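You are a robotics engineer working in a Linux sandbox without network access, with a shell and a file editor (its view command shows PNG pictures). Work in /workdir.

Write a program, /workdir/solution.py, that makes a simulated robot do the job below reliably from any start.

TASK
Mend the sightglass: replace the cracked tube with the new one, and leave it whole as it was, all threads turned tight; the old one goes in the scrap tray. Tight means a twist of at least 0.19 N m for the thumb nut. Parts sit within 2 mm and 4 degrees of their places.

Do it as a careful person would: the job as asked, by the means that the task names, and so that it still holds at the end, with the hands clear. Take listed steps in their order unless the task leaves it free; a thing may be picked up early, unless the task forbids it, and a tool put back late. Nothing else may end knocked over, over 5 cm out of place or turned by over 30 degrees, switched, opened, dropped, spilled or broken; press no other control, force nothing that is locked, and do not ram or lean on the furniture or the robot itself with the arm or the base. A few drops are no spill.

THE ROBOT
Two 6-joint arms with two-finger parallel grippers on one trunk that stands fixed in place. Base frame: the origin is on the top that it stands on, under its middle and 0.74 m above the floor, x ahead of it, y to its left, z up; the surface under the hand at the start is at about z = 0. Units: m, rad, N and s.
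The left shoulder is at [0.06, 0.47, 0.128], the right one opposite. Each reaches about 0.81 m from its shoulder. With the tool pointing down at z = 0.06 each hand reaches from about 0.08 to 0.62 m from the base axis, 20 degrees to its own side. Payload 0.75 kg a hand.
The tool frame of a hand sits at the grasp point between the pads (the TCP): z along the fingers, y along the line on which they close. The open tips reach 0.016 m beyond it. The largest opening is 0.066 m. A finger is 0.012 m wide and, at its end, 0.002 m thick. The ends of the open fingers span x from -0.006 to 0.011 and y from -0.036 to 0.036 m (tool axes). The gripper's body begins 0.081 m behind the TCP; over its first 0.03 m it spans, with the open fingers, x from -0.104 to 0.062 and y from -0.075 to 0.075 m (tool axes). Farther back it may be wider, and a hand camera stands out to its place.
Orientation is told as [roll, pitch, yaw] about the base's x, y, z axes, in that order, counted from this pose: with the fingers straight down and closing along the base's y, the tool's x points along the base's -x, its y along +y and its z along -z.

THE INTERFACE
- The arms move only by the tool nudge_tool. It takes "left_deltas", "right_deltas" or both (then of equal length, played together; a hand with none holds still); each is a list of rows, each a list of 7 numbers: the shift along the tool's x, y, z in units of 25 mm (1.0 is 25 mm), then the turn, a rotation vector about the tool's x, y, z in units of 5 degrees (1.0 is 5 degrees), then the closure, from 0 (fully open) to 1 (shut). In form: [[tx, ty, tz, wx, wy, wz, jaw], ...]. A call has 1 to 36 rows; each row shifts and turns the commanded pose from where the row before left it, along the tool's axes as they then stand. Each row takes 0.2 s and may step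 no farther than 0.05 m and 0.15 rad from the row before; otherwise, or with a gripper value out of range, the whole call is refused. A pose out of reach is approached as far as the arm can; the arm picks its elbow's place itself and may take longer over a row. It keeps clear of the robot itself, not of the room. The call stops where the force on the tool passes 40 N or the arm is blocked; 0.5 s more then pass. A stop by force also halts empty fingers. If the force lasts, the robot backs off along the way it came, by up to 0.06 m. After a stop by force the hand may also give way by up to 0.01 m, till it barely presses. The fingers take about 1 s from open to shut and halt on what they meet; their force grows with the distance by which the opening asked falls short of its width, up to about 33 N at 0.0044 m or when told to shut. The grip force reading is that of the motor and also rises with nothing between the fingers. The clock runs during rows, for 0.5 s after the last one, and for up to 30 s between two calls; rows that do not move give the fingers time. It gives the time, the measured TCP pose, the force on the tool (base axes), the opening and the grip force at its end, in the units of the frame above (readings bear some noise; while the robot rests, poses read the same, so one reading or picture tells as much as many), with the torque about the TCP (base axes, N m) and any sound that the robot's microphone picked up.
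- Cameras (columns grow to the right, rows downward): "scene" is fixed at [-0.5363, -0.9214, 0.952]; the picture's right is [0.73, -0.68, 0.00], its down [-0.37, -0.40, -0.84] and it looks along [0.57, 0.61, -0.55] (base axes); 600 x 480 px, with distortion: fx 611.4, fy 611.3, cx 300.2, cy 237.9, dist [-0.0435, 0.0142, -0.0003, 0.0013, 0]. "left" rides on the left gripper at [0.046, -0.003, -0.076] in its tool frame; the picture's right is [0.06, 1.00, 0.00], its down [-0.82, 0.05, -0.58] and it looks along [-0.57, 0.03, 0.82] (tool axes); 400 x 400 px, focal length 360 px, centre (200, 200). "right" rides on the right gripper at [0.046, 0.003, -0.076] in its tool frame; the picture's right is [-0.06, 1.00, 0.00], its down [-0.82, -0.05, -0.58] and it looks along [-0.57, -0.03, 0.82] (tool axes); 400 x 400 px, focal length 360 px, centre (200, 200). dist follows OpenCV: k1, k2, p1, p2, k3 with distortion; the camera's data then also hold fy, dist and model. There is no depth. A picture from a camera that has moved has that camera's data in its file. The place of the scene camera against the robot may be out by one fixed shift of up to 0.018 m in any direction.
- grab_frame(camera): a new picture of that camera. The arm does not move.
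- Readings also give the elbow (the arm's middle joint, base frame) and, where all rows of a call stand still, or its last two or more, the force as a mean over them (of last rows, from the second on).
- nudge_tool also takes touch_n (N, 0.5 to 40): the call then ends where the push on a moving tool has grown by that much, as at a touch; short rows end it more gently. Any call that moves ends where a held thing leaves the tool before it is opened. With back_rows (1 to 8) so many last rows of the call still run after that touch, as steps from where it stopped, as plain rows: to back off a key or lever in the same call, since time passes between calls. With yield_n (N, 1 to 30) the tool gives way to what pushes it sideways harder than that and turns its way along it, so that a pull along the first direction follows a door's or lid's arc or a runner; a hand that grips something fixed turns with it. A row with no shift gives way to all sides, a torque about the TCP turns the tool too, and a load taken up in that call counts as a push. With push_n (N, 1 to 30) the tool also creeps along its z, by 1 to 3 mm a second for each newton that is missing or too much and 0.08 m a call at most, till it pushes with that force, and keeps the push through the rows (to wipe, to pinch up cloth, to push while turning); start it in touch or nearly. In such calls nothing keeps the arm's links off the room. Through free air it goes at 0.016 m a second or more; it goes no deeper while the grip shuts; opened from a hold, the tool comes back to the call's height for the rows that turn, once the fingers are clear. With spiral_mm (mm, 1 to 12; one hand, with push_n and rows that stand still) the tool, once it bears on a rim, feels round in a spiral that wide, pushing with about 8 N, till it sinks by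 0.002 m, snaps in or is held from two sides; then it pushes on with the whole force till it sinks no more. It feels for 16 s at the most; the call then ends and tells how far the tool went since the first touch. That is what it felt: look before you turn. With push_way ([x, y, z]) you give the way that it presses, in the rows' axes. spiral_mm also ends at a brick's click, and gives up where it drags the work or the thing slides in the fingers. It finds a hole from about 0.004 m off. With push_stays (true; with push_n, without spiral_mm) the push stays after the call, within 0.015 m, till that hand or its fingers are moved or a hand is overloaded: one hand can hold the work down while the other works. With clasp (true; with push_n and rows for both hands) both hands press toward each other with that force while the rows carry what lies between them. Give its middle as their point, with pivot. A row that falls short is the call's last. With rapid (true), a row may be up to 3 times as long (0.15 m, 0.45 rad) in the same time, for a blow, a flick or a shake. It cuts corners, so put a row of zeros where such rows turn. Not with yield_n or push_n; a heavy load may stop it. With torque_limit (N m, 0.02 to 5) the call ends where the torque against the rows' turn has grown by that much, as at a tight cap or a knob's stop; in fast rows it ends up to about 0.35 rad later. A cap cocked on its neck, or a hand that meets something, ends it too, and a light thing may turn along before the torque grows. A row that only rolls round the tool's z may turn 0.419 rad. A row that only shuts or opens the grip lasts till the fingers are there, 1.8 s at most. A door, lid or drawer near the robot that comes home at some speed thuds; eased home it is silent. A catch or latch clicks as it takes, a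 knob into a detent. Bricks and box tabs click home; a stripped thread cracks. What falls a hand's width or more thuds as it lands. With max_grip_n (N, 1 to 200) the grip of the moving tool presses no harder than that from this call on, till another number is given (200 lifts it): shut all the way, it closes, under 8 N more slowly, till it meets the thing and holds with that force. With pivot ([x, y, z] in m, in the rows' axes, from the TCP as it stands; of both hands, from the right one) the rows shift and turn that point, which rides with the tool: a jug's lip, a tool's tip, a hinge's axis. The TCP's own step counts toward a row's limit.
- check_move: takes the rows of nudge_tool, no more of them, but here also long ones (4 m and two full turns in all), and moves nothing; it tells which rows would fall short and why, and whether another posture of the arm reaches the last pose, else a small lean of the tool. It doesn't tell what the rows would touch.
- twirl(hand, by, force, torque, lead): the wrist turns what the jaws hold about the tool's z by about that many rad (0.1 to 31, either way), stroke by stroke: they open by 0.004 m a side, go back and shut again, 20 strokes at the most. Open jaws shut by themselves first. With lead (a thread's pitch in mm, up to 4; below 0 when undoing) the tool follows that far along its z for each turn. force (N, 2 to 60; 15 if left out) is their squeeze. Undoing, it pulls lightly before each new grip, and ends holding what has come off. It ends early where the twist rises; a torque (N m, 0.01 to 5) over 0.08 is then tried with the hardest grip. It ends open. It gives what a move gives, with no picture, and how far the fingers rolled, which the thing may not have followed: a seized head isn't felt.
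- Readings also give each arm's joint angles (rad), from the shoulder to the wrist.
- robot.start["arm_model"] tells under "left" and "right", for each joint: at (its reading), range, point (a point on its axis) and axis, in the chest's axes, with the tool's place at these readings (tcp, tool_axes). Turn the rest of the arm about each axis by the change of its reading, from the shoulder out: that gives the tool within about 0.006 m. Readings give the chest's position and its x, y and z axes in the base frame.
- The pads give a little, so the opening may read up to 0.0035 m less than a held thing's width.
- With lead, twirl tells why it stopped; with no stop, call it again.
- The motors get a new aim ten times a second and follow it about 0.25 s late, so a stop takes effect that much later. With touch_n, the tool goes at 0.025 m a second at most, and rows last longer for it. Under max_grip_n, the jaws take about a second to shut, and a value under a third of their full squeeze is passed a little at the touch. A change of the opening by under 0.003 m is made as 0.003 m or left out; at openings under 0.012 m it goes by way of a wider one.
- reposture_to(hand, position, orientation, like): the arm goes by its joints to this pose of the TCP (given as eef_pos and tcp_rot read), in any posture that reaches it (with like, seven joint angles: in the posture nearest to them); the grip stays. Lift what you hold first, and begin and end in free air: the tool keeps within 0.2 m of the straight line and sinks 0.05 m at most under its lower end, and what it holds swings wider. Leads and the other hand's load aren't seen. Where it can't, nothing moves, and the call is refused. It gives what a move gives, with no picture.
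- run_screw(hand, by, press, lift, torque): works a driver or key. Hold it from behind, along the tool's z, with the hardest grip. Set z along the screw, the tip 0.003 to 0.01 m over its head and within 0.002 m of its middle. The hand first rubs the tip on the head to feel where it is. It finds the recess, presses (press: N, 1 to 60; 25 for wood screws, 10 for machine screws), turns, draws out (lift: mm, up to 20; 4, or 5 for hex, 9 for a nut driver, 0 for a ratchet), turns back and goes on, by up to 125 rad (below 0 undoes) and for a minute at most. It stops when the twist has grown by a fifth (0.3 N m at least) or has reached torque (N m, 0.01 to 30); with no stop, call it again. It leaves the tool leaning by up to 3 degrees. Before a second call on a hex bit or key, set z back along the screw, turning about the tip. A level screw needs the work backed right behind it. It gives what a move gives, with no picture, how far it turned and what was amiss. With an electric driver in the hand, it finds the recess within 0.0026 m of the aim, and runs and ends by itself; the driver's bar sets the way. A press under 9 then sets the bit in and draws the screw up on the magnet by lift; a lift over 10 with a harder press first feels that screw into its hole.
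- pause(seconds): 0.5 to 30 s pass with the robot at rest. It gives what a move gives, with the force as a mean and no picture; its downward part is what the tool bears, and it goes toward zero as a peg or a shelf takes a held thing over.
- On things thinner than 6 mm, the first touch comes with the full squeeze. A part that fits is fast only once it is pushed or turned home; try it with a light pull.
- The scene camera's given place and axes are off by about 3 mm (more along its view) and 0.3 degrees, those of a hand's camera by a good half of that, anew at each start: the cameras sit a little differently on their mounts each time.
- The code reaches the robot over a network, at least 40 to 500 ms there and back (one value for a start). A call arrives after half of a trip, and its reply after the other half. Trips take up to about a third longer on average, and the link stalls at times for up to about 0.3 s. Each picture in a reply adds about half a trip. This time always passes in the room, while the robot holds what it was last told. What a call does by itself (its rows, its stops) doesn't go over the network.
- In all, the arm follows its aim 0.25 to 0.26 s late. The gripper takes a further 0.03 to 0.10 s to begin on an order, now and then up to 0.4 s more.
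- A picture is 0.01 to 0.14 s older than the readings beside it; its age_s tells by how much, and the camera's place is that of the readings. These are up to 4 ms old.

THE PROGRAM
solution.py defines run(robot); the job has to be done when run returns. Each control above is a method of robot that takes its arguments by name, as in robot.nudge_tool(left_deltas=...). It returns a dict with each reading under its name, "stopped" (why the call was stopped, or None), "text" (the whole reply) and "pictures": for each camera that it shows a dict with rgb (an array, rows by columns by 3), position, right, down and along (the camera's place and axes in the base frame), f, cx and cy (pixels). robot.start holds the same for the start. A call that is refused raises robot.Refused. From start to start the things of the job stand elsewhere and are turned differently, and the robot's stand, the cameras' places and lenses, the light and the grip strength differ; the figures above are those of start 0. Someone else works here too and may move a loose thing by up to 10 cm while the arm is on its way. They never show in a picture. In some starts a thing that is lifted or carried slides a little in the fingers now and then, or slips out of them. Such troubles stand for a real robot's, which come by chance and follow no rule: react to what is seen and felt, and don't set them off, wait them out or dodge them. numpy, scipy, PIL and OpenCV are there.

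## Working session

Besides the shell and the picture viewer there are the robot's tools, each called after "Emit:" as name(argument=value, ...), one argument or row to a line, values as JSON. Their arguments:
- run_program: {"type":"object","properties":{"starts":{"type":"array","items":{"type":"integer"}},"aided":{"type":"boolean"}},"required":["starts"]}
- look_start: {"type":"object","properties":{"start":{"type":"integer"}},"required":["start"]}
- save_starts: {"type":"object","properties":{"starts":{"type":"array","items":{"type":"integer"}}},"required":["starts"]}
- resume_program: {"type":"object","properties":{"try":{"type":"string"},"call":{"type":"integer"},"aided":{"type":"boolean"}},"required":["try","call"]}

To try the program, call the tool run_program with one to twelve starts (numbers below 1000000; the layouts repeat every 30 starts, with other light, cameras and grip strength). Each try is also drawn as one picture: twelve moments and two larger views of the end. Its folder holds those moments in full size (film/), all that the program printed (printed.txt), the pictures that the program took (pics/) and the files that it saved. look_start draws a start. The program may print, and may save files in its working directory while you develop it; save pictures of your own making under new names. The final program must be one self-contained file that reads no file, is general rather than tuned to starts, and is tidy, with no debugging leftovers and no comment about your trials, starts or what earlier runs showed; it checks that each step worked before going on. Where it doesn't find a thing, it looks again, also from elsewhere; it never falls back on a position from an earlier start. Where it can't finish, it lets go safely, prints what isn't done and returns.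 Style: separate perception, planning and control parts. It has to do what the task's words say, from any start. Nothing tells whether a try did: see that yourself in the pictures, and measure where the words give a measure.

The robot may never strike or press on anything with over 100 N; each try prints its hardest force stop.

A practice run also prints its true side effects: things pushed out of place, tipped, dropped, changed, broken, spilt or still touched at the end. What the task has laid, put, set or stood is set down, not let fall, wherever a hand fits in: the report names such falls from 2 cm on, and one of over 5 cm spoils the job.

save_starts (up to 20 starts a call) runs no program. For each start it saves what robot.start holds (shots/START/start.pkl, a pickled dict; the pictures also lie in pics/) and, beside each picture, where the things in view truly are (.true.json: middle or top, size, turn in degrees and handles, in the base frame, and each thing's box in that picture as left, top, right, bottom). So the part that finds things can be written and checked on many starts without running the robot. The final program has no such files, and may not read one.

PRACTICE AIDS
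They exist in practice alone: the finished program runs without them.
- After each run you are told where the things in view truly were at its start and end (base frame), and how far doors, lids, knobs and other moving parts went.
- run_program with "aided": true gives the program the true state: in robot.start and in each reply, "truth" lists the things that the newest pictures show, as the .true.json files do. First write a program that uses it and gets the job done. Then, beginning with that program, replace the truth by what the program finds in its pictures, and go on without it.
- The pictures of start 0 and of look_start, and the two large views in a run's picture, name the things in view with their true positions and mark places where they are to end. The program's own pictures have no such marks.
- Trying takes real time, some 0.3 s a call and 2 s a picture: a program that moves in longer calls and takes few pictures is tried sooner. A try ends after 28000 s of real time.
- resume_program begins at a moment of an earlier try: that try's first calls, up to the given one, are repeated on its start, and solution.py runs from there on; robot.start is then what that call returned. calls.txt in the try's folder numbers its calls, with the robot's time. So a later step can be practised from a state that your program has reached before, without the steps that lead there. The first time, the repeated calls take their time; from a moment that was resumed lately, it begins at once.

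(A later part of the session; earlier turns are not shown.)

```bash
cd /workdir && cat src/60_skills.py
```

```text
# --------------------------------------------------------------------------------------
# Control: what a hand can do with the parts
# --------------------------------------------------------------------------------------

class Worker:
    """A hand at the bench."""

    STROKE = 2.85
    NUT_GRIP = 0.043
    TIGHT = 0.36
    NUDGES = np.array([(0, 0), (0, 0), (1, 0), (-1, 0), (0, 1), (0, -1),
                       (1, 1), (-1, -1), (1, -1), (-1, 1)])

    # How deep a part sinks into its seat, how far above that the hand stops to look,
    # the force that presses the part home, and how near home it then has to be.
    SEATINGS = {OLD_TUBE: (0.012, 0.030, 10, 0.0025), NEW_TUBE: (0.008, 0.040, 10, 0.0025),
                UPPER_SEAL: (0.008, 0.025, 5, 0.0055), FLANGE: (0.019, 0.012, 5, 0.0025),
                NUT: (0.008, 0.012, 9, 0.004)}

    def __init__(self, hand, bench):
        self.hand, self.bench = hand, bench
        self.trail = []

    # ---- getting about

    def travel(self, goal):
        """Take the hand to goal; if it meets something on the way, try once more, higher up."""
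        hand, stops = self.hand, 0
        for _ in range(3):
            for way in routes(self.bench, hand, goal, stops * 0.035, self.trail):
                path = hand.path(way)
                if path and not hand.objections(path):
                    break
            else:
                break
            trail, self.trail = self.trail, []
            if hand.follow(path, rest=2):
                self.trail = (trail + way)[-16:]
                return
            stops += bool(hand.reply["stopped"])
            if stops > 1:
                break
        raise Unreachable(f"the {hand.side} hand finds no way")

    def withdraw(self):
        self.travel(pointing_down(self.hand.chain.points[0] * (1, 1, 0) + (0.17, 0, 0.33), 0))

    def best_of(self, part, poses, ignored=(), rise=CARRYING_HEIGHT, T=None):
        """The best of these poses for a hand round a part; the flange keeps its heading."""
        T = part.T if T is None else T
        liked = part.same_turn(T) if part.shape is FLANGE and part.hold is not None else None
        return best_pose(self.bench, self.hand, poses, swept_hull(part.opening), [part, *ignored],
                         rise, liked, T)

    def grip_at_seat(self, glass, part, yaws, seat):
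        poses = [part.grip_pose(yaw, seat) for yaw in yaws]
        return self.best_of(part, poses, [glass.tube, glass.upper_seal, glass.flange], 0.06, seat)

    # ---- looking

    def calibrate(self, stand, tube, looks, enough):
        """Look at the glass from several sides, to learn where the hand truly is."""
        hand = self.hand
        calibration = hand.calibration
        calibration.restart(stand)
        for turn, z, back in looks:
            stand, first = calibration.stand(), not calibration.sightings
            yaw = hand.bearing(stand) + turn
            look = pointing_down(stand[:3, 3] + (0, 0, z) - back * direction(yaw), yaw)
            if self.bench.clearance(apply(look, hand.hull())) < 0.016:
                continue
            try:
                self.travel(look)
            except Unreachable:
                continue
            view = hand.view(spread=spread(0.015, 4 * DEG) if first else spread(0.004, 1.5 * DEG))
            bodies, expected = Glass(stand, tube).bodies(), view.T
            if first:
                scales, rolls = np.linspace(0.88, 1.12, 7), np.linspace(-0.12, 0.12, 7)
                align_roughly(view, bodies, view, 90, scales, rolls)
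            else:
                align_roughly(view, bodies, view, 20)
            fit([view], bodies, 5.0, {view: expected})
            if support(bodies) > SURE:
                calibration.add(hand.q, view)
            if len(calibration.sightings) == enough:
                break
        return len(calibration.sightings) > enough / 2

    def sight(self, glass, loose=(), picture=None):
        """Fit the glass to a picture; gives the shift from the bench's frame to the hand's.

        The parts named as loose may sit a little off their seats, and are moved to fit.
        """
        view = self.hand.view(picture, spread(0.7 * MM, 0.15 * DEG))
        expected, bodies = view.T, list(dict.fromkeys([*glass.bodies(), *loose]))
        for part in loose:
            part.spread = spread((1.5 * MM, 1.5 * MM, 1.0 * MM), (0.5 * DEG, 0.5 * DEG, 0))
        fit([view], bodies, 5.0, screens=[self.hand.load] if self.hand.load else [])
        for part in loose:
            part.spread = None
        return expected @ inverse(view.T)

    def sees_seated(self, glass, part, within=1.8 * MM):
        """Whether a picture shows the part where it belongs."""
        part.T = home = glass.home(part)
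        self.sight(glass, [part])
        miss, part.T = gap(home, part.T), home
        return part.support > 0.4 and np.hypot(*miss[:2]) < within and abs(miss[2]) < 3 * MM

    def see_hold(self):
        """Find how the load sits in the fingers; gives the picture."""
        hand, part = self.hand, self.hand.load
        picture = hand.picture()
        view = View(picture, hand.calibration.mount)
        view.mask_fingers(np.eye(4), hand.opening)
        part.hold = find_hold(view, part)
        return picture

    def locate(self, part, view, centre, reach):
        """Look in a view for a part that is on the table within reach of centre."""
        places = self.bench.free_places(part, centre, reach, 2 * MM)
        others = self.bench.without(part)
        found = find_on_table([view], part.shape, places, others)
        if part.shape is UPPER_SEAL:
            found += find_on_table([view], UPTURNED_SEAL, places, others)
        if part.shape in ON_ITS_SIDE and not surest(found, 0.6):
            found += find_on_table([view], part.shape, places, others, toppled=True)
        unmoved = [body for body in found if np.linalg.norm(gap(part.T, body.T)[:3]) < 6 * MM]
        best = surest(found) or surest(unmoved, 0.4)
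        if best:
            part.settle_at(best.T)
            part.upturned = best.shape is UPTURNED_SEAL
        return bool(best)

    def look_at(self, place, height):
        """A view of a place on the table, or None if the hand cannot get one."""
        self.hand.jaw = 0.0
        try:
            self.travel(vantage(self.bench, self.hand, place, height))
        except Unreachable:
            return None
        return self.hand.view()

    def roam(self, centre, height=0.22, step=0.12):
        """Views of the table with the places that they show, ever farther from centre."""
        places = grid(centre * (1, 1, 0), 4 * step, step)
        for place in sorted(places, key=lambda place: np.linalg.norm(place - centre)):
            if 0.1 < self.hand.radius(pose(place)) < 0.6 and abs(place[0] - 0.12) < 0.32:
                view = self.look_at(place, height)
                if view:
                    yield view, place

    def seek(self, part):
        for view, place in self.roam(part.T[:3, 3]):
            if self.locate(part, view, place, 0.14):
                return
        raise Unfinished(f"the {part.name} is not to be found")

    def back_off(self, part):
        """Open and lift the hand that has lost a part, which has then fallen from about there."""
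        hand = self.hand
        lost = hand.T @ part.hold
        part.T, part.upturned = upright(*lost[:2, 3], 0, heading(lost)), False
        hand.grip(part.opening)
        with suppress(Unreachable):
            hand.move(raised(hand.T, 0.02), step=0.007)

    def sees_on_glass(self, glass, part):
        """Whether a lost part has fallen onto the glass."""
        hand, stand, lost, views = self.hand, glass.stand.T, part.T, []
        part.T, hand.jaw = raised(glass.seat(part), 0.02), 0.0
        for yaw in hand.bearing(stand) + np.array([-0.5, 0.7]):
            self.travel(pointing_down(stand[:3, 3] + (0, 0, 0.25) - 0.045 * direction(yaw), yaw))
            views.append(hand.view())
        rise = glass.seat(part)[2, 3] + self.SEATINGS[part.shape][0] - glass.home(part)[2, 3]
        found = find_on_glass(views, part, glass, rise)
        part.T = found.T if found else lost
        if found:
            glass.add(part)
        return bool(found)

    # ---- taking and putting

    def grasp(self, part, grip):
        """Come down on a part and shut the jaws; False if they do not hold it."""
        hand = self.hand
        hand.grip(part.opening)
        arrived = hand.descend(grip)
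        if not arrived:
            self.bench.snags.append(grip)
        if not (arrived and part.fills(hand.grip(0))):
            hand.grip(part.opening)
            hand.move(raised(hand.T, 0.05), step=0.01)
            return False
        part.hold = inverse(hand.T) @ part.T
        part.hold[1, 3] -= apply(part.hold, (0, 0, part.height - FINGER_TIP))[1] + part.offset[1]
        hand.load = part
        return True

    def take_from_table(self, part):
        hand = self.hand
        for _ in range(8):
            grip = self.best_of(part, table_grips(part))
            above = grip @ pose((0, 0, -max(0.07, CARRYING_HEIGHT + FINGER_TIP - grip[2, 3])))
            hand.jaw, before = 0.0, part.T
            try:
                self.travel(above)
            except Unreachable:
                self.bench.snags.append(grip)
                continue
            seen = self.locate(part, hand.view(), before[:3, 3], 0.11)
            if not seen:
                self.seek(part)
            step = gap(before, part.T) * (1, 1, 1, 1, 1, part.shape is FLANGE or part.toppled)
            if np.linalg.norm(step[:3]) > 0.01 or np.linalg.norm(step[3:]) > 20 * DEG:
                continue
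            if not seen:
                self.travel(above)
            shift = displaced(before, step * (1, 1, 1, 0, 0, 1)) @ inverse(before)
            if self.grasp(part, shift @ grip):
                hand.move(raised(hand.T, 0.015), step=0.005)
                return
        raise Unfinished(f"the {part.name} could not be taken")

    def draw_out(self, height):
        """Lift the load straight up, as long as it comes easily."""
        hand, start = self.hand, self.hand.T
        for z in np.arange(3, height / MM + 3, 3.5) * MM:
            hand.move(raised(start, z), rest=2)
            if hand.push() < -20:
                hand.pressing = True
                hand.relax()
                return False
        return True

    def grip_in_glass(self, glass, part, yaws):
        """Grip a part that sits in the glass; a tube that leans is gripped along its own axis."""
        hand = self.hand
        for _ in range(3):
            grip = self.grip_at_seat(glass, part, yaws, part.T)
            hand.jaw = 0.0
            self.travel(raised(grip, 0.06))
            picture = hand.picture()
            part.T = self.sight(glass, [part], picture) @ part.T
            grip = part.grip_pose(heading(grip))
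            doubtful = part.shape in TUBES and part.support < 0.65
            leaning = doubtful and find_leaning(hand.view(picture), part, [glass.stand])
            if leaning:
                part.T = leaning.T
                grips = [part.T @ part.grip_pose(yaw, np.eye(4)) for yaw in ANY_YAW]
                grip = self.best_of(part, grips, [glass.lower_seal], 0.06)
                self.travel(grip @ pose((0, 0, -0.06)))
            if self.grasp(part, grip):
                glass.remove(part)
                return
            if leaning:
                part.T = glass.seat(part)
        raise Unfinished(f"the {part.name} could not be gripped")

    def take_from_glass(self, glass, part, yaws, depth):
        """Lift a part off the glass, where it is held by depth of overlap."""
        for _ in range(3):
            self.grip_in_glass(glass, part, yaws)
            if self.draw_out(depth):
                return
            self.hand.press(raised(self.hand.T, -depth), 5)
            self.release()
            glass.add(part)
        raise Unfinished(f"the {part.name} does not come off")

    def rock_out(self, glass):
        """Tip the held tube over the edge of its foot, so that its seal lets go, and lift it."""
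        hand, tube = self.hand, self.hand.load
        hand.press(raised(hand.T, -6 * MM), 7)
        start, edge = hand.T, pose((-0.022, 0, tube.height))
        for angle in np.arange(3 * DEG, 11.9 * DEG - tilt(start), 3 * DEG):
            tipped = start @ edge @ pose(axes=rot((0, angle, 0))) @ inverse(edge)
            hand.move(raised(tipped, -2 * MM), rest=2)
            hand.pressing = True
            hand.press(raised(tipped, -6 * MM), 10)
        hand.relax()
        self.draw_out(0.014)
        above = tube.held_pose(heading(start), raised(glass.seat(tube), 0.044))
        hand.through([raised(start, 0.026), above], step=0.005, rest=2)

    def has_lower_seal(self, glass, spot):
        """Whether the seal came with the held tube, as seen over its seat or over a bare spot."""
        tube, view = self.hand.load, self.hand.view(self.see_hold())
        if seal_clings(view, tube) or seat_is_empty(view, glass.lower_seal, tube):
            return True
        try:
            return wears_seal(self.hover(spot)[1], tube)
        except Unreachable:
            return False

    def take_tube_out(self, glass, tube, spot):
        """Lift a tube out of the glass, toward a spot, and leave the lower seal behind."""
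        yaws = glass.rod_yaws[:1]
        for _ in range(12):
            self.grip_in_glass(glass, tube, yaws)
            self.rock_out(glass)
            if not self.has_lower_seal(glass, spot):
                return
            self.insert(glass, yaws)
            self.release()
            tube.T = glass.seat(tube)
            glass.add(tube)
        raise Unfinished("the lower seal does not stay in its seat")

    def release(self):
        hand, part = self.hand, self.hand.load
        hand.relax()
        part.T, hand.load = hand.T @ part.hold, None
        hand.grip(part.opening)
        hand.move(raised(hand.T, 0.035), step=0.007)

    def hover(self, spot, ignored=()):
        """Bring the load over a spot; gives the tool's pose for standing it there, and a view."""
        part = self.hand.load
        goal = self.best_of(part, placings(self.bench, self.hand, spot), ignored, T=spot)
        rest = goal @ part.hold
        self.travel(raised(goal, 0.055))
        view = self.hand.view(self.see_hold())
        return rest @ inverse(part.hold), view

    def set_down(self, goal):
        """Lower the load till it stands, and let go; False if it does not come to stand at goal."""
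        hand, part = self.hand, self.hand.load
        for height in (0.032, 0.005):
            rests = not hand.descend(raised(goal, height), 2 * MM)
            if rests:
                break
        if not (rests or hand.press(raised(goal, -0.022), 4)) or hand.T[2, 3] > goal[2, 3] + 0.016:
            hand.move(raised(goal, 0.055), step=0.007)
            return False
        self.release()
        rest = goal @ part.hold
        part.T = displaced(rest, gap(rest, part.T) * (1, 1, 0, 0, 0, 1))
        return True

    def set_down_here(self):
        """Lower the load straight down till it stands on something, and let go."""
        self.hand.press(at_height(self.hand.T, 0.015), 4, step=3 * MM)
        self.release()

    def turn_over(self, seal):
        """Stand an upturned seal on its edge, and push it on over with the fingertips."""
        hand, yaw = self.hand, turning_yaw(self.bench, self.hand, seal, seal.T, 0.0)
        if yaw is None:
            return
        hand.jaw = 0.0
        self.travel(quarter_turn(at_height(seal.T, 0.06), yaw)[-1])
        if not self.locate(seal, hand.view(), seal.T[:3, 3], 0.012):
            return
        flat, on_edge, aloft = (quarter_turn(at_height(seal.T, z), yaw)
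                                for z in (0.005, 0.024, 0.045))
        hand.through(aloft[::-1], step=0.008)
        if hand.descend(flat[0], within=MM) and hand.grip(0) > 0.01:
            hand.through(aloft, step=0.008)
            if hand.descend(raised(on_edge[-1], 8 * MM), within=MM):
                hand.press(on_edge[-1], 4)
            hand.relax()
            hand.grip(JAW_TRAVEL)
            behind, beyond = (pointing_down(seal.T[:3, 3] + way * direction(yaw), yaw)
                              for way in (-0.027, 0.015))
            hand.through([aloft[-1], at_height(behind, 0.065), at_height(behind, 0.05)], step=0.006)
            hand.grip(0.024)
            hand.move(at_height(beyond, 0.05), step=0.003, rest=2)
            seal.T = pose(0.025 * direction(yaw)) @ seal.T
        hand.grip(JAW_TRAVEL)
        hand.move(raised(hand.T, 0.04), step=0.007)

    def insert(self, glass, yaws):
        """Put the load into its seat in the glass; gives the tool's pose for that."""
        hand, part = self.hand, self.hand.load
        depth, above, force, within = self.SEATINGS[part.shape]
        loose = [glass.tube] if part.shape is UPPER_SEAL else []
        grip = self.grip_at_seat(glass, part, yaws, glass.seat(part))
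        self.travel(raised(grip, depth + above))
        is_tube = part.shape in TUBES
        twists = np.array([0, 7, -7, 0] if is_tube else [0]) * DEG
        for count, (twist, nudge) in enumerate(product(twists, self.NUDGES), 1):
            seat = self.sight(glass, loose, self.see_hold()) @ glass.seat(part)
            yaw = heading(grip) + twist
            if part.shape is FLANGE:
                yaw += wrapped(part.same_turn(seat) - yaw, THIRDS[1])
            goal = part.held_pose(yaw, pose((*nudge * 1.3 * MM, 0)) @ seat)
            if hand.descend(raised(goal, depth + 3 * MM)):
                hand.press(raised(goal, -3 * MM), force)
            if hand.T[2, 3] < goal[2, 3] + within:
                return goal
            hand.move(raised(goal, depth + 0.012), step=0.004, rest=2)
            if is_tube and count % len(self.NUDGES) == 0:
                self.rub_seal_in(part.held_pose(yaw, seat))
        raise Unfinished(f"the {part.name} does not go into its seat")

    def rub_seal_in(self, goal):
        """Rub the held tube round on a lower seal that lies askew, till that drops into place."""
        hand = self.hand
        hand.descend(raised(goal, 0.018))
        hand.press(goal, 4)
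        first = hand.T[2, 3]
        for angle in np.arange(0, 3 * TURN, 60 * DEG):
            aim = pose(5 * MM * direction(angle)) @ goal
            hand.move(at_height(aim, hand.T[2, 3] - MM * (hand.push() < 5)), rest=2)
            hand.pressing = True
            if hand.T[2, 3] < first - 1.8 * MM:
                break
        hand.move(raised(goal, 0.024), step=0.004, rest=2)

    def centre_tube(self, glass):
        """Lift the seated tube a little and lower it again, till it is on the axis of the glass."""
        hand, tube = self.hand, self.hand.load
        hand.relax()
        height = hand.T[2, 3] + 1.5 * MM
        for _ in range(8):
            self.sight(glass, [tube])
            miss = gap(tube.T, glass.stand.T)[:3] * (1, 1, 0)
            if np.linalg.norm(miss) < 0.7 * MM:
                return
            goal = tube.held_pose(heading(hand.T), pose(miss) @ hand.T @ tube.hold)
            hand.move(at_height(goal, height + 2.5 * MM), rest=2)
            hand.descend(at_height(goal, height), within=0.4 * MM)

    def true_up(self, glass):
        """Look at the standing tube; while it is off the axis, grip it again and centre it."""
        hand, tube = self.hand, glass.tube
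        for _ in range(3):
            grip = self.grip_at_seat(glass, tube, glass.rod_yaws, glass.home(tube))
            hand.jaw = 0.0
            self.travel(raised(grip, 0.04))
            if self.sees_seated(glass, tube, 0.9 * MM):
                return
            self.grip_in_glass(glass, tube, glass.rod_yaws)
            self.centre_tube(glass)
            self.release()
            glass.add(tube)
        tube.T = glass.home(tube)

    def press_seal_home(self, glass):
        """Push the upper seal down on the tube with both fingertips."""
        hand, seal = self.hand, glass.upper_seal
        yaw = heading(self.grip_at_seat(glass, glass.tube, glass.rod_yaws, glass.tube.T))
        goal = pointing_down(apply(glass.home(seal), (0, 0, 0.011 + FINGER_TIP)), yaw)
        hand.grip(0.04)
        self.travel(raised(goal, 0.025))
        goal = self.sight(glass, [seal]) @ goal
        if hand.descend(raised(goal, 0.008), within=MM):
            hand.press(raised(goal, -2 * MM), 6)
        hand.move(raised(goal, 0.03), step=0.007)

    # ---- threads

    def centre_on(self, nut):
        """Bring the tool over a nut; never too low, where the fingers would meet the flange."""
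        hand = self.hand
        for _ in range(4):
            goal = pointing_down(nut.T[:3, 3] + (0, 0, self.NUT_GRIP), heading(hand.T))
            miss = gap(goal, hand.T)[:3] / MM
            if np.hypot(*miss[:2]) < 1.3 and -1.3 < miss[2] < 2.2 and tilt(hand.T) < DEG:
                return
            hand.move(goal, rest=2)
            hand.relax()
        if hand.T[2, 3] < goal[2, 3] - 1.3 * MM:
            hand.move(raised(goal, 3 * MM), rest=2)
            hand.relax()

    def stroke(self, nut, start, by, **options):
        """Let go of a nut, roll back to start, grip it and turn it; gives the turns made."""
        hand = self.hand
        hand.jaw = 1 - nut.opening / JAW_TRAVEL
        if hand.T[2, 3] < nut.T[2, 3] + self.NUT_GRIP - 1.3 * MM:
            self.centre_on(nut)
        hand.roll(start)
        self.centre_on(nut)
        hand.jaw, before = 1.0, hand.q[5]
        hand.roll(np.clip(before + by, -self.STROKE, self.STROKE), **options)
        turns = (hand.q[5] - before) / TURN if nut.fills(hand.opening) else 0.0
        nut.T = at_height(nut.T, min(nut.T[2, 3] + turns * PITCH, THREAD_START))
        return turns

    def reach_nut(self, glass, nut, roll):
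        """Bring the open fingers round a nut on its rod."""
        hand = self.hand
        nut.T, yaw = glass.home(nut), hand.bearing(nut.T) + roll
        hand.jaw = 1 - nut.opening / JAW_TRAVEL
        self.travel(pointing_down(nut.T[:3, 3] + (0, 0, self.NUT_GRIP + 0.03), yaw))
        nut.T = upright(*apply(self.sight(glass), nut.T[:3, 3]))
        hand.descend(pointing_down(nut.T[:3, 3] + (0, 0, self.NUT_GRIP), yaw), within=MM)
        hand.relax()

    def unscrew(self, glass, nut):
        hand, turns = self.hand, 0.0
        self.reach_nut(glass, nut, 0.0)
        for _ in range(12):
            turns += self.stroke(nut, -self.STROKE, TURN)
            if turns > 6.2:
                nut.hold = inverse(hand.T) @ nut.T
                if self.draw_out(ROD_TOP - THREAD_START + 3 * MM):
                    hand.load = nut
                    glass.remove(nut)
                    return
        raise Unfinished("a thumb nut does not come off")

    def screw_on(self, glass):
        """Set the held nut on its rod and spin it down to just above the flange."""
        hand, nut, turns = self.hand, self.hand.load, 5.6
        nut.T = self.insert(glass, ANY_YAW) @ nut.hold
        hand.load = None
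        hand.relax()
        while turns > 0.03:
            turns += self.stroke(nut, self.STROKE, -turns * TURN, torque_limit=0.25)
            if hand.reply["stopped"] or not nut.fills(hand.opening):
                break
        self.leave_nut(nut)

    def feels_tight(self):
        """Turn a gripped nut on in small steps, as long as it resists; True once it is tight."""
        hand, felt = self.hand, []
        for _ in range(14):
            hand.send([[0, 0, 0, 0, 0, 0.025 / (5 * DEG), 1.0]] + hand.still(1))
            felt.append(hand.reading("ft_torque")[2])
            if len(felt) > 2 and not 0.13 < np.mean(felt[-2:]) < self.TIGHT:
                break
        return np.mean(felt[-2:]) >= self.TIGHT

    def tighten(self, glass, nut, angle):
        """Give a nut at most this much more of a turn; True if it was tight already."""
        hand = self.hand
        self.reach_nut(glass, nut, angle / 2)
        hand.grip(0)
        start = hand.q[5]
        tight = self.feels_tight()
        if not tight and not hand.roll(start - angle, 0.1, torque_limit=0.2):
            tight = self.feels_tight()
        turned = start - hand.q[5]
        self.leave_nut(nut)
        return tight and turned < 15 * DEG

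    def leave_nut(self, nut):
        hand = self.hand
        hand.send([[0, 0, 0, 0, 0, -0.03 / (5 * DEG), 1.0]])
        hand.grip(nut.opening)
        hand.move(raised(hand.T, 0.03), step=0.007)
```

```bash
cd /workdir && cat src/20_parts.py && cat src/35_finding.py
```

```text
# --------------------------------------------------------------------------------------
# The parts. Each has its origin in the middle of its foot.
# --------------------------------------------------------------------------------------

THIRDS = np.arange(3) * 120 * DEG
ROD_PLACES = [0.044 * direction(angle) for angle in THIRDS]
NUT_SEAT, THREAD_START, ROD_TOP, PITCH = 0.146, 0.152, 0.160, 0.001
TRAY_FLOOR = 0.004


def polygon(corners, contrast=0):
    return Shape(lines=[(corners[k - 1], corners[k], contrast) for k in range(len(corners))])


def box(half_x, half_y, top):
    corners = [(x * half_x, y * half_y, top) for x, y in ((1, 1), (-1, 1), (-1, -1), (1, -1))]
    block = np.r_[np.eye(3), -np.eye(3)[:2]], np.array([half_x, half_y, top, half_x, half_y])
    return polygon(corners) + Shape(blocks=[block])


def nut_shape():
    knob, stem, foot, neck, top = 0.0125, 0.0075, 0.009, 0.0225, 0.036
    return Shape([(0, 0, 0, 0.012, neck, top), (0, 0, 0, stem, 0, neck), (0, 0, 0, foot, 0, 0.003)],
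                 [(0, 0, 0.012, top, 1), (0, 0, knob, neck, 1), (0, 0, foot, 0.002, 0)],
                 [(0, 0, knob, 0.024, 0.035, 1), (0, 0, stem, 0.004, neck, 0)])


def flange_shape():
    bore, lip, rim = 0.0173, 0.0252, 0.0539
    return Shape([(0, 0, bore, rim, 0.005, 0.011), (0, 0, bore, 0.0193, 0.011, 0.030),
                  (0, 0, bore, lip, 0.030, 0.0337)],
                 [(0, 0, rim, 0.011, 0), (0, 0, rim, 0.005, 0), (0, 0, lip, 0.0337, 0),
                  (0, 0, bore, 0.0337, 1)]
                 + [(x, y, 0.0034, 0.011, 0) for x, y, _ in ROD_PLACES])


def stand_shape():
    rim, rod, shelf = 0.0539, 0.0029, 0.0594
    rods = Shape([(x, y, 0, rod, shelf, ROD_TOP) for x, y, _ in ROD_PLACES],
                 [(x, y, rod, ROD_TOP - 0.0003, 0) for x, y, _ in ROD_PLACES],
                 [(x, y, rod, shelf, ROD_TOP, 0) for x, y, _ in ROD_PLACES])
    return rods + box(0.0601, 0.0697, 0.006) + Shape(
        [(0, 0, 0, rim, 0.0535, shelf), (0, 0, 0, 0.02, 0, 0.0535)], [(0, 0, rim, shelf, 0)])


def seal_shapes():
    """A seal with its lip up, and one with its lip down."""
    hole, skirt, outer, lip, top = 0.0179, 0.0225, 0.025, 0.003, 0.011
    wall = Shape([(0, 0, skirt, outer, 0, top)], [(0, 0, outer, top, 0), (0, 0, outer, 0, 0)])
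    lip_up, lip_down = (
        Shape([(0, 0, hole, outer, z, z + lip)], [(0, 0, hole, z + lip, 0), (0, 0, hole, z, 0)])
        for z in (top - lip, 0))
    return wall + lip_up, wall + lip_down + Shape(circles=[(0, 0, skirt, top, 0)])


def tube_shape(clear):
    inner, outer, top = 0.0183, 0.0219, 0.0755
    rings = [(0, 0, outer, z, BLUE_LINE) for z in (0.0147, 0.038, 0.0623)]
    mouth = [(0, 0, inner, top, 0)]
    return Shape([(0, 0, inner, outer, 0, top)],
                 [(0, 0, outer, top, 0), (0, 0, outer, 0, 0)] + (rings if clear else mouth),
                 [(0, 0, outer, 0, top, 0)], opaque=not clear)


def leaflet_shape():
    half, front, ridge, top = 0.21, -0.096, 0.055, 0.265
    face = np.array([0, -top, ridge - front]) / np.hypot(top, ridge - front)
    normals = np.array([face, (1, 0, 0), (-1, 0, 0), (0, 1, 0), (0, 0, 1)])
    corners = [(-half, front, 0.004), (half, front, 0.004), (half, ridge, top), (-half, ridge, top)]
    offsets = np.array([face @ corners[0], half, half, -front, top])
    return polygon(corners) + Shape(blocks=[(normals, offsets)])


NUT, FLANGE, STAND = nut_shape(), flange_shape(), stand_shape()
NEW_TUBE, OLD_TUBE = TUBES = tube_shape(True), tube_shape(False)
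UPPER_SEAL, UPTURNED_SEAL = seal_shapes()
LOWER_SEAL = Shape([(0, 0, 0.0225, 0.025, 0, 0.011)])
TRAY, LEAFLET = box(0.0746, 0.0597, 0.036), leaflet_shape()
MAST = Shape([(0, 0, 0, 0.047, 0, 0.05), (0, 0, 0, 0.033, 0, 0.11)]
             + [(0.023 - z / 3, 0, 0, 0.025, z, z + 0.05) for z in np.arange(0.11, 0.5, 0.05)])
BELL = Shape([(0, 0, 0, 0.032, 0, 0.032)])
ARM_BASE = Shape([(0, 0, 0, 0.10, 0, 0.02), (0, 0, 0, 0.062, 0, 0.18)])

# How a part lies that has toppled: its top toward x, and the place to grip it over the origin.
ON_ITS_SIDE = {shape: pose((0, 0, z), rot((0, angle * DEG, 0))) @ pose((0, 0, -grip))
               for shape, z, angle, grip in ((NUT, 0.0135, 81, 0.029), (NEW_TUBE, 0.022, 90, 0.038),
                                             (OLD_TUBE, 0.022, 90, 0.038))}

# The outline of one finger as its camera sees it, in tool axes, from its gripping face.
FINGER = np.array([[17.3, 23.8, -30.0], [8.2, 3.1, 16.5], [8.2, 0.0, 16.5],
                   [-1.5, 0.0, 16.5], [-21.7, 5.7, -40.0]]) * MM
FINGER_TIP = 0.0165
PADS = np.array([0, 0, FINGER_TIP / 2])
JAW_TRAVEL = 0.066


def finger_outlines(opening):
    return [FINGER * (1, side, 1) + (0, side * opening / 2, 0) for side in (-1, 1)]


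def fingers_shape(opening):
    return Shape(lines=[(outline[k], outline[k + 1], 0)
                        for outline in finger_outlines(opening) for k in (0, 2, 3)])


def hand_hull(opening):
    """Points on the fingers and under the gripper's body, in tool axes."""
    tip = np.linspace((8, 3, 16), (-2, 3, 16), 5)
    root = np.linspace((25, 45, -81), (-36, 45, -81), 5)
    finger = np.linspace(tip, root, 12).reshape(-1, 3) * MM + (0, opening / 2, 0)
    return np.concatenate([finger, finger * (1, -1, 1),
                           grid((-0.021, 0, -0.081), (0.083, 0.075), 0.015),
                           grid((-0.025, 0, -0.115), (0.105, 0.075), 0.03)])


def swept_hull(opening):
    """Points on the hand and in the space that it comes through, with a margin round its body."""
    body = [grid((-0.021, 0, -z), (0.091, 0.084), 0.014) for z in np.arange(0.081, 0.2, 0.014)]
    return np.concatenate([hand_hull(opening), hand_hull(opening) - (0, 0, 0.09), *body])


class Part(Body):
    """A thing that the hands handle, with the way it is gripped.

    The TCP stands height above its foot and offset from its axis, in tool axes. The jaws
    come down with the given opening and read between the two widths when they hold it.
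    """

    GRIPS = {NUT: (0.039, (0, 0, 0), 0.036, (0.0215, 0.0275)),
             FLANGE: (0.036, (0, 0, 0), 0.066, (0.0453, 0.0513)),
             NEW_TUBE: (0.075, (0, 0, 0), 0.058, (0.0397, 0.0457)),
             OLD_TUBE: (0.075, (0, 0, 0), 0.056, (0.0397, 0.0457)),
             UPPER_SEAL: (0.023, (-0.0033, 0.0215, 0), 0.022, (0.004, 0.01))}

    def __init__(self, name, shape, T):
        super().__init__(shape, T)
        self.name = name
        self.height, self.offset, self.opening = self.GRIPS[shape][:3]
        self.hold, self.upturned = None, False

    @property
    def widths(self):
        """An upturned seal offers the fingers only its thin skirt."""
        return (0.0006, 0.01) if self.upturned else self.GRIPS[self.shape][3]

    def fills(self, opening):
        return self.widths[0] < opening < self.widths[1]

    @property
    def toppled(self):
        return tilt(self.T) > 45 * DEG

    def settle_at(self, T):
        """Take on the pose T, or one that looks the same and is turned less from the last."""
        if tilt(T) < 45 * DEG:
            alike = [T @ upright(0, 0, 0, turn) for turn in THIRDS]
        else:
            side = ON_ITS_SIDE[self.shape]
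            turns = [0] if self.shape is NUT else [0, np.pi]
            alike = [T @ inverse(side) @ upright(0, 0, 0, turn) @ side for turn in turns]
        self.T = min(alike, key=lambda T: np.linalg.norm(gap(self.T, T)[3:]))

    def same_turn(self, T):
        """The heading of the hand for holding the part at T just as it last held it."""
        return heading(T @ inverse(self.hold))

    def grip_pose(self, yaw, T=None, lean=0.0):
        """The tool's pose for gripping the part where it is, or where it would be at T."""
        middle = apply(self.T if T is None else T, (0, 0, self.height))
        leaning = pose(PADS, rot((0, lean, 0))) @ pose(-PADS)
        return pointing_down(middle, yaw) @ leaning @ pose(self.offset)

    def side_grips(self, T, grips):
        """The tool's poses for gripping the part on its side at T, for each turn and lean."""
        side = ON_ITS_SIDE[self.shape]
        middle = apply(T, (0, 0, -side[0, 3] / side[0, 2]))
        return [pointing_down(middle, heading(T) + turn) @ pose(axes=rot((0, lean, 0)))
                @ pose(-PADS) for turn, lean in grips]

    def held_pose(self, yaw, T):
        """The tool's pose, turned to yaw, that holds the part upright at T."""
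        tool = inverse(self.hold)
        return upright(*T[:3, 3], yaw - heading(tool)) @ tool


class Glass:
    """The sight glass and the parts that sit in it."""

    SEATS = {OLD_TUBE: 0.061, NEW_TUBE: 0.061, UPPER_SEAL: 0.129, FLANGE: 0.136}

    def __init__(self, stand, tube=OLD_TUBE):
        self.stand = Body(STAND, stand)
        self.lower_seal = Body(LOWER_SEAL, raised(stand, 0.058))
        self.tube = Part("cracked tube", tube, raised(stand, self.SEATS[tube]))
        self.upper_seal = Part("upper seal", UPPER_SEAL, raised(stand, self.SEATS[UPPER_SEAL]))
        self.flange = Part("top flange", FLANGE, raised(stand, self.SEATS[FLANGE]))
        self.nuts = [Part("thumb nut", NUT, stand @ pose(place + (0, 0, NUT_SEAT)))
                     for place in ROD_PLACES]
        self.rod_yaws = heading(stand) + THIRDS
        self.seated = [self.tube, self.upper_seal, self.flange, *self.nuts]

    def seat(self, part):
        """Where a part belongs; for a nut, where it meets the thread of its rod."""
        if part.shape is NUT:
            return self.stand.T @ pose(ROD_PLACES[self.nuts.index(part)] + (0, 0, THREAD_START))
        if part.shape is UPPER_SEAL:
            return pose(apply(self.tube.T, (0, 0, self.SEATS[UPPER_SEAL] - self.SEATS[NEW_TUBE])))
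        return self.home(part)

    def home(self, part):
        """Where a part is to end."""
        if part.shape is NUT:
            return at_height(self.seat(part), NUT_SEAT)
        return raised(self.stand.T, self.SEATS[part.shape])

    def bodies(self):
        return [self.stand, self.lower_seal, *self.seated]

    def remove(self, part):
        self.seated.remove(part)

    def add(self, part):
        self.seated.append(part)


# --------------------------------------------------------------------------------------
# Perception: searching pictures for things
# --------------------------------------------------------------------------------------

TABLE_CELLS = (61, 101)
TABLE = grid((0.15, 0.1, 0), (0.3, 0.5), 0.01)
SURE = 0.5
AMBER, RED, BLUE = (18, 48), (-20, 15), (200, 240)


def outline_scores(view, edges, bodies, places):
    """How well the edges agree with the bodies, when these are shifted to each place."""
    scores = np.zeros(len(places))
    tile = 0.3 * np.linalg.norm(places - view.T[:3, 3], axis=1).min()
    tiles = np.floor((places[:, :2] - places[:, :2].min(0)) / tile) @ (1, 1000)
    for key in np.unique(tiles):
        members = np.flatnonzero(tiles == key)
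        middle = places[members].mean(0)
        if view.local(middle)[2] < 0.03:
            continue
        moved = [Body(body.shape, pose(middle) @ body.T) for body in bodies]
        outlines = [Outline(view, body, moved, spacing=7.0, clipped=False) for body in moved]
        points = np.concatenate([apply(o.body.T, o.own) for o in outlines])
        layers = np.concatenate([edges.layers(o.normals, o.contrast) for o in outlines])
        rows, columns = view.index(points + (places[members] - middle)[:, None])
        scores[members] = (edges.maps[layers, rows, columns] * view.clear[rows, columns]).mean(1)
    return scores


def search(views, build, places, turns=(np.eye(3),), count=3, blur=1.5, apart=0.015):
    """The best few poses, from places and turns, for the bodies that build makes of a pose."""
    if not len(places):
        return []
    maps = [EdgeMap(view, blur) for view in views]
    scores = np.array([sum(outline_scores(view, edges, build(pose(axes=turn)), places)
                           for view, edges in zip(views, maps)) for turn in turns])
    best, found = scores.max(0), []
    for _ in range(count):
        k = best.argmax()
        found.append((best[k], pose(places[k], turns[scores[:, k].argmax()])))
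        best[np.linalg.norm(places - places[k], axis=1) < apart] = -np.inf
    return found


def surest(bodies, least=SURE):
    """The body that the pictures support best, or None if none is supported well enough."""
    return max((body for body in bodies if body.support > least),
               key=lambda body: body.support, default=None)


def yaws(first, last, step):
    return [rot((0, 0, yaw * DEG)) for yaw in np.arange(first, last, step)]


def coloured_places(view, hues, z, count=3, width=0.0):
    """Where the largest patches of a strong colour, and of some width, lie at height z."""
    hsv = cv2.cvtColor(cv2.GaussianBlur(view.rgb, (0, 0), 0.8), cv2.COLOR_RGB2HSV).astype(float)
    mask = ((2 * hsv[..., 0] - hues[0]) % 360 < hues[1] - hues[0]) & (hsv[..., 1] > 110)
    labels, _ = ndimage.label(ndimage.binary_closing(mask & (hsv[..., 2] > 35), iterations=2))
    sizes, places = np.bincount(labels.ravel(), minlength=2)[1:], []
    for k in np.argsort(-sizes)[:10]:
        if sizes[k] >= 8:
            place = view.on_plane(np.array(ndimage.center_of_mass(labels == k + 1))[::-1], z)
            across = np.sqrt(sizes[k]) * view.local(place)[2] / view.focal[0]
            if np.hypot(*place[:2]) < 0.8 and across > width:
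                places.append(place * (1, 1, 0))
    return places[:count]


def bare_table(views, things, centre):
    """For each place of TABLE, how far round it some view shows nothing but plain table."""
    bare = np.zeros(len(TABLE), bool)
    for view in views:
        seen, at = in_sight(view, TABLE + (0, 0, MM), things), view.index(TABLE)
        sample = seen & (np.linalg.norm(TABLE - centre, axis=1) < 0.3)
        if sample.sum() > 50:
            colour = cv2.GaussianBlur(view.tone, (0, 0), 1.0)[at]
            ratio = colour / np.median(colour[sample], axis=0)
            edge = np.sqrt((view.gx ** 2 + view.gy ** 2).mean(2))[at]
            plain = (abs(ratio.mean(1) - 1) < 0.15) & (np.ptp(ratio, axis=1) < 0.05) & (edge < 3)
            bare |= seen & plain
    bare = ndimage.median_filter(bare.reshape(TABLE_CELLS[::-1]), 3)
    return 0.01 * ndimage.distance_transform_edt(np.pad(bare, 1))[1:-1, 1:-1].ravel()


def in_sight(view, points, screens):
    seen = view.shows(points)
    for screen in screens:
        back = inverse(screen.T)
        seen &= ~screen.shape.hides(apply(back, points), apply(back, view.T[:3, 3]))
    return seen


def find_on_table(views, shape, places, screens, toppled=False):
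    """Bodies of this shape that may stand, or lie toppled, at one of the places."""
    def build(T):
        return [Body(shape, T @ rest)]

    rest, turns = (ON_ITS_SIDE[shape], yaws(0, 360, 10)) if toppled else (np.eye(4), [np.eye(3)])
    middles = places + apply(rest, shape.hull()).mean(0)
    places = places[np.any([in_sight(view, middles, screens) for view in views], axis=0)]
    found = []
    for _, T in search(views, build, places, turns, blur=1.2, apart=0.02):
        body = build(T)[0]
        body.spread = spread((3 * MM, 3 * MM, MM), (0.2 * DEG, 0.2 * DEG, 5 * DEG * toppled))
        fit(views, [body], 5.0 if toppled else 3.0, screens=screens)
        if shape is FLANGE:
            turns = [body.T[:3, :3] @ turn for turn in yaws(-60, 60, 2)]
            body.T = search(views, build, body.T[None, :3, 3], turns, count=1, blur=1.0)[0][1]
            body.spread[5] = 3 * DEG
            fit(views, [body], 2.0, screens=screens)
        whole = min(len(Outline(view, body, clipped=False).own) for view in views)
        if body.points > 0.55 * whole:
            found.append(body)
    return found


def find_on_glass(views, part, glass, rise):
    """A body where the part has fallen onto the glass, up to rise above its home; or None."""
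    floor = glass.home(part)[2, 3]
    level = grid(at_height(glass.stand.T, floor)[:3, 3], 0.05, 2 * MM)
    places = np.concatenate([level + (0, 0, z) for z in np.linspace(0, rise, 4)])
    for twin in glass.seated:
        if twin.shape is part.shape:
            places = places[np.linalg.norm(places[:, :2] - twin.T[:2, 3], axis=1) > 0.022]
    found = []
    for _, T in search(views, lambda T: [Body(part.shape, T)], places, [glass.stand.T[:3, :3]]):
        found.append(Body(part.shape, T, spread(3 * MM, (8 * DEG, 8 * DEG, 3 * DEG))))
        fit(views, found[-1:], 8.0, screens=glass.bodies())
    return surest([body for body in found if -4 * MM < body.T[2, 3] - floor < rise + 4 * MM], 0.55)


def find_leaning(view, tube, screens):
    """A leaning body with its foot near the tube's, if one fits better than the tube; or None."""
    places = grid(tube.T[:3, 3] + (0, 0, 6 * MM), 8 * MM, 4 * MM)
    turns = [rot(lean) for lean in grid(0, 28 * DEG, 4 * DEG)]
    found = []
    for _, T in search([view], lambda T: [Body(tube.shape, T)], places, turns, apart=6 * MM):
        found.append(Body(tube.shape, T, spread(4 * MM, (4 * DEG, 4 * DEG, 0))))
        fit([view], found[-1:], 8.0, screens=screens)
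    return surest(found, max(SURE, tube.support + 0.1))


def glass_guesses(view):
    """Poses at which a view may show the sight glass, told by its amber tube."""
    places = [grid(place, 0.05, 0.004) for place in coloured_places(view, AMBER, 0.1)]
    places = np.concatenate([np.zeros((0, 3)), *places])
    return [T for _, T in search([view], lambda T: Glass(T).bodies(), places, yaws(0, 360, 5), 2)]


def find_large(views, shape, places, turns, screens, blur):
    """The surest body of this shape at one of the places and turns, or None."""
    found = []
    for _, T in search(views, lambda T: [Body(shape, T)], places, turns, 5, blur, apart=0.04):
        body = Body(shape, T, spread((0.01, 0.01, MM), (0, 0, 3 * DEG)))
        fit(views, [body], 8.0, screens=screens)
        found.append(Body(shape, upright(*body.T[:2, 3], 0, heading(body.T))))
        found[-1].support = body.support * min(1, body.points / 40)
    return surest(found, 0.45)


def find_leaflet(views, screens):
    places = grid((0.45, 0.2, 0), (0.2, 0.4), 0.008)
    return find_large(views, LEAFLET, places, yaws(-150, -29, 3), screens, 3.0)


def find_tray(views, screens):
    places = [grid(place, 0.08, 0.004) for view in views
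              for place in coloured_places(view, RED, 0.02, 1)]
    places = np.concatenate([np.zeros((0, 3)), *places])
    for screen in screens:
        if not isinstance(screen, Part):
            places = places[screen.shape.distance(apply(inverse(screen.T), places)) > 0.045]
    return find_large(views, TRAY, places, yaws(0, 180, 4), screens, 2.0)


def holds_amber(view, tray):
    """Whether the amber of the cracked tube shows within the tray."""
    return any(np.all(np.abs(apply(inverse(tray.T), place)[:2]) < (0.06, 0.045))
               for place in coloured_places(view, AMBER, 0.035, width=0.025))


def find_bell(views, screens):
    """The blue bell, which is no part of the job but is about the size of a seal; or None."""
    for view in views:
        for place in coloured_places(view, BLUE, 0.018, width=0.035):
            if in_sight(view, place[None] + (0, 0, 0.018), screens):
                return Body(BELL, pose(place))
    return None


def find_hold(view, part):
    """How a part sits in the fingers, between which it may have slid."""
    def build(T):
        return [Body(part.shape, T @ pose(-PADS) @ part.hold)]

    places = grid(0, (0.006, 0.012), MM)[:, [0, 2, 1]] + PADS + (0, 0, 0.004)
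    turns = [rot((0, angle * DEG, 0)) for angle in range(-4, 5, 2)]
    guesses = [build(T)[0] for _, T in search([view], build, places, turns, blur=2.0, apart=0.003)]
    unmoved = Body(part.shape, part.hold)
    for body in (unmoved, *guesses):
        slack = 1 if body is unmoved else 3
        body.spread = spread((slack * MM, MM, 0.8 * slack * MM),
                             (0.4 * DEG, 0.4 * slack * DEG, 3 * DEG * (part.shape is FLANGE)))
        fit([view], [body], 5.0)
    best = max(guesses, key=lambda body: body.support)
    return best.T if best.support > unmoved.support + 0.04 else unmoved.T


def seal_clings(view, tube):
    """Whether a dark ring stands out on either side of the tube's foot."""
    eye = apply(inverse(tube.T), view.T[:3, 3])
    for side in (-1, 1):
        arc = direction(np.arctan2(eye[1], eye[0]) + side * np.arange(76, 94, 2) * DEG)
        ring = min(view.shade(apply(tube.T, r * arc + (0, 0, z)))
                   for r in (0.0235, 0.025) for z in (0.007, 0.001, -0.005))
        if ring < 0.5 * view.shade(apply(tube.T, 0.033 * arc)):
            return True
    return False


def wears_seal(view, tube):
    """Whether the tube's foot, held over bare table, has a rim that is darker than the table."""
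    eye = apply(inverse(tube.T), view.T[:3, 3])
    arc = direction(np.arctan2(eye[1], eye[0]) + np.arange(-70, 71, 5) * DEG)
    rim = min(view.shade(apply(tube.T, 0.0242 * arc + (0, 0, z))) for z in (0.008, 0.004, 0.0))
    return rim < 0.85 * view.shade(apply(tube.T, 0.031 * arc))


def seat_is_empty(view, seal, tube):
    """Whether light metal shows, past the lifted tube, where the black lower seal belongs."""
    eye = apply(inverse(seal.T), view.T[:3, 3])
    front = np.arctan2(eye[1], eye[0])
    arc, flanks = (direction(front + np.array(angles) * DEG)
                   for angles in (range(-44, 45, 4), (-100, -90, -80, 80, 90, 100)))
    rings = [apply(seal.T, r * arc + (0, 0, 0.003)) for r in (0.0205, 0.022, 0.0235)]
    rings = [ring[in_sight(view, ring, [tube])] for ring in rings]
    darkest = min((view.shade(ring) for ring in rings if len(ring) > 2), default=0)
    return darkest > 0.33 * view.shade(apply(seal.T, 0.042 * flanks))
```

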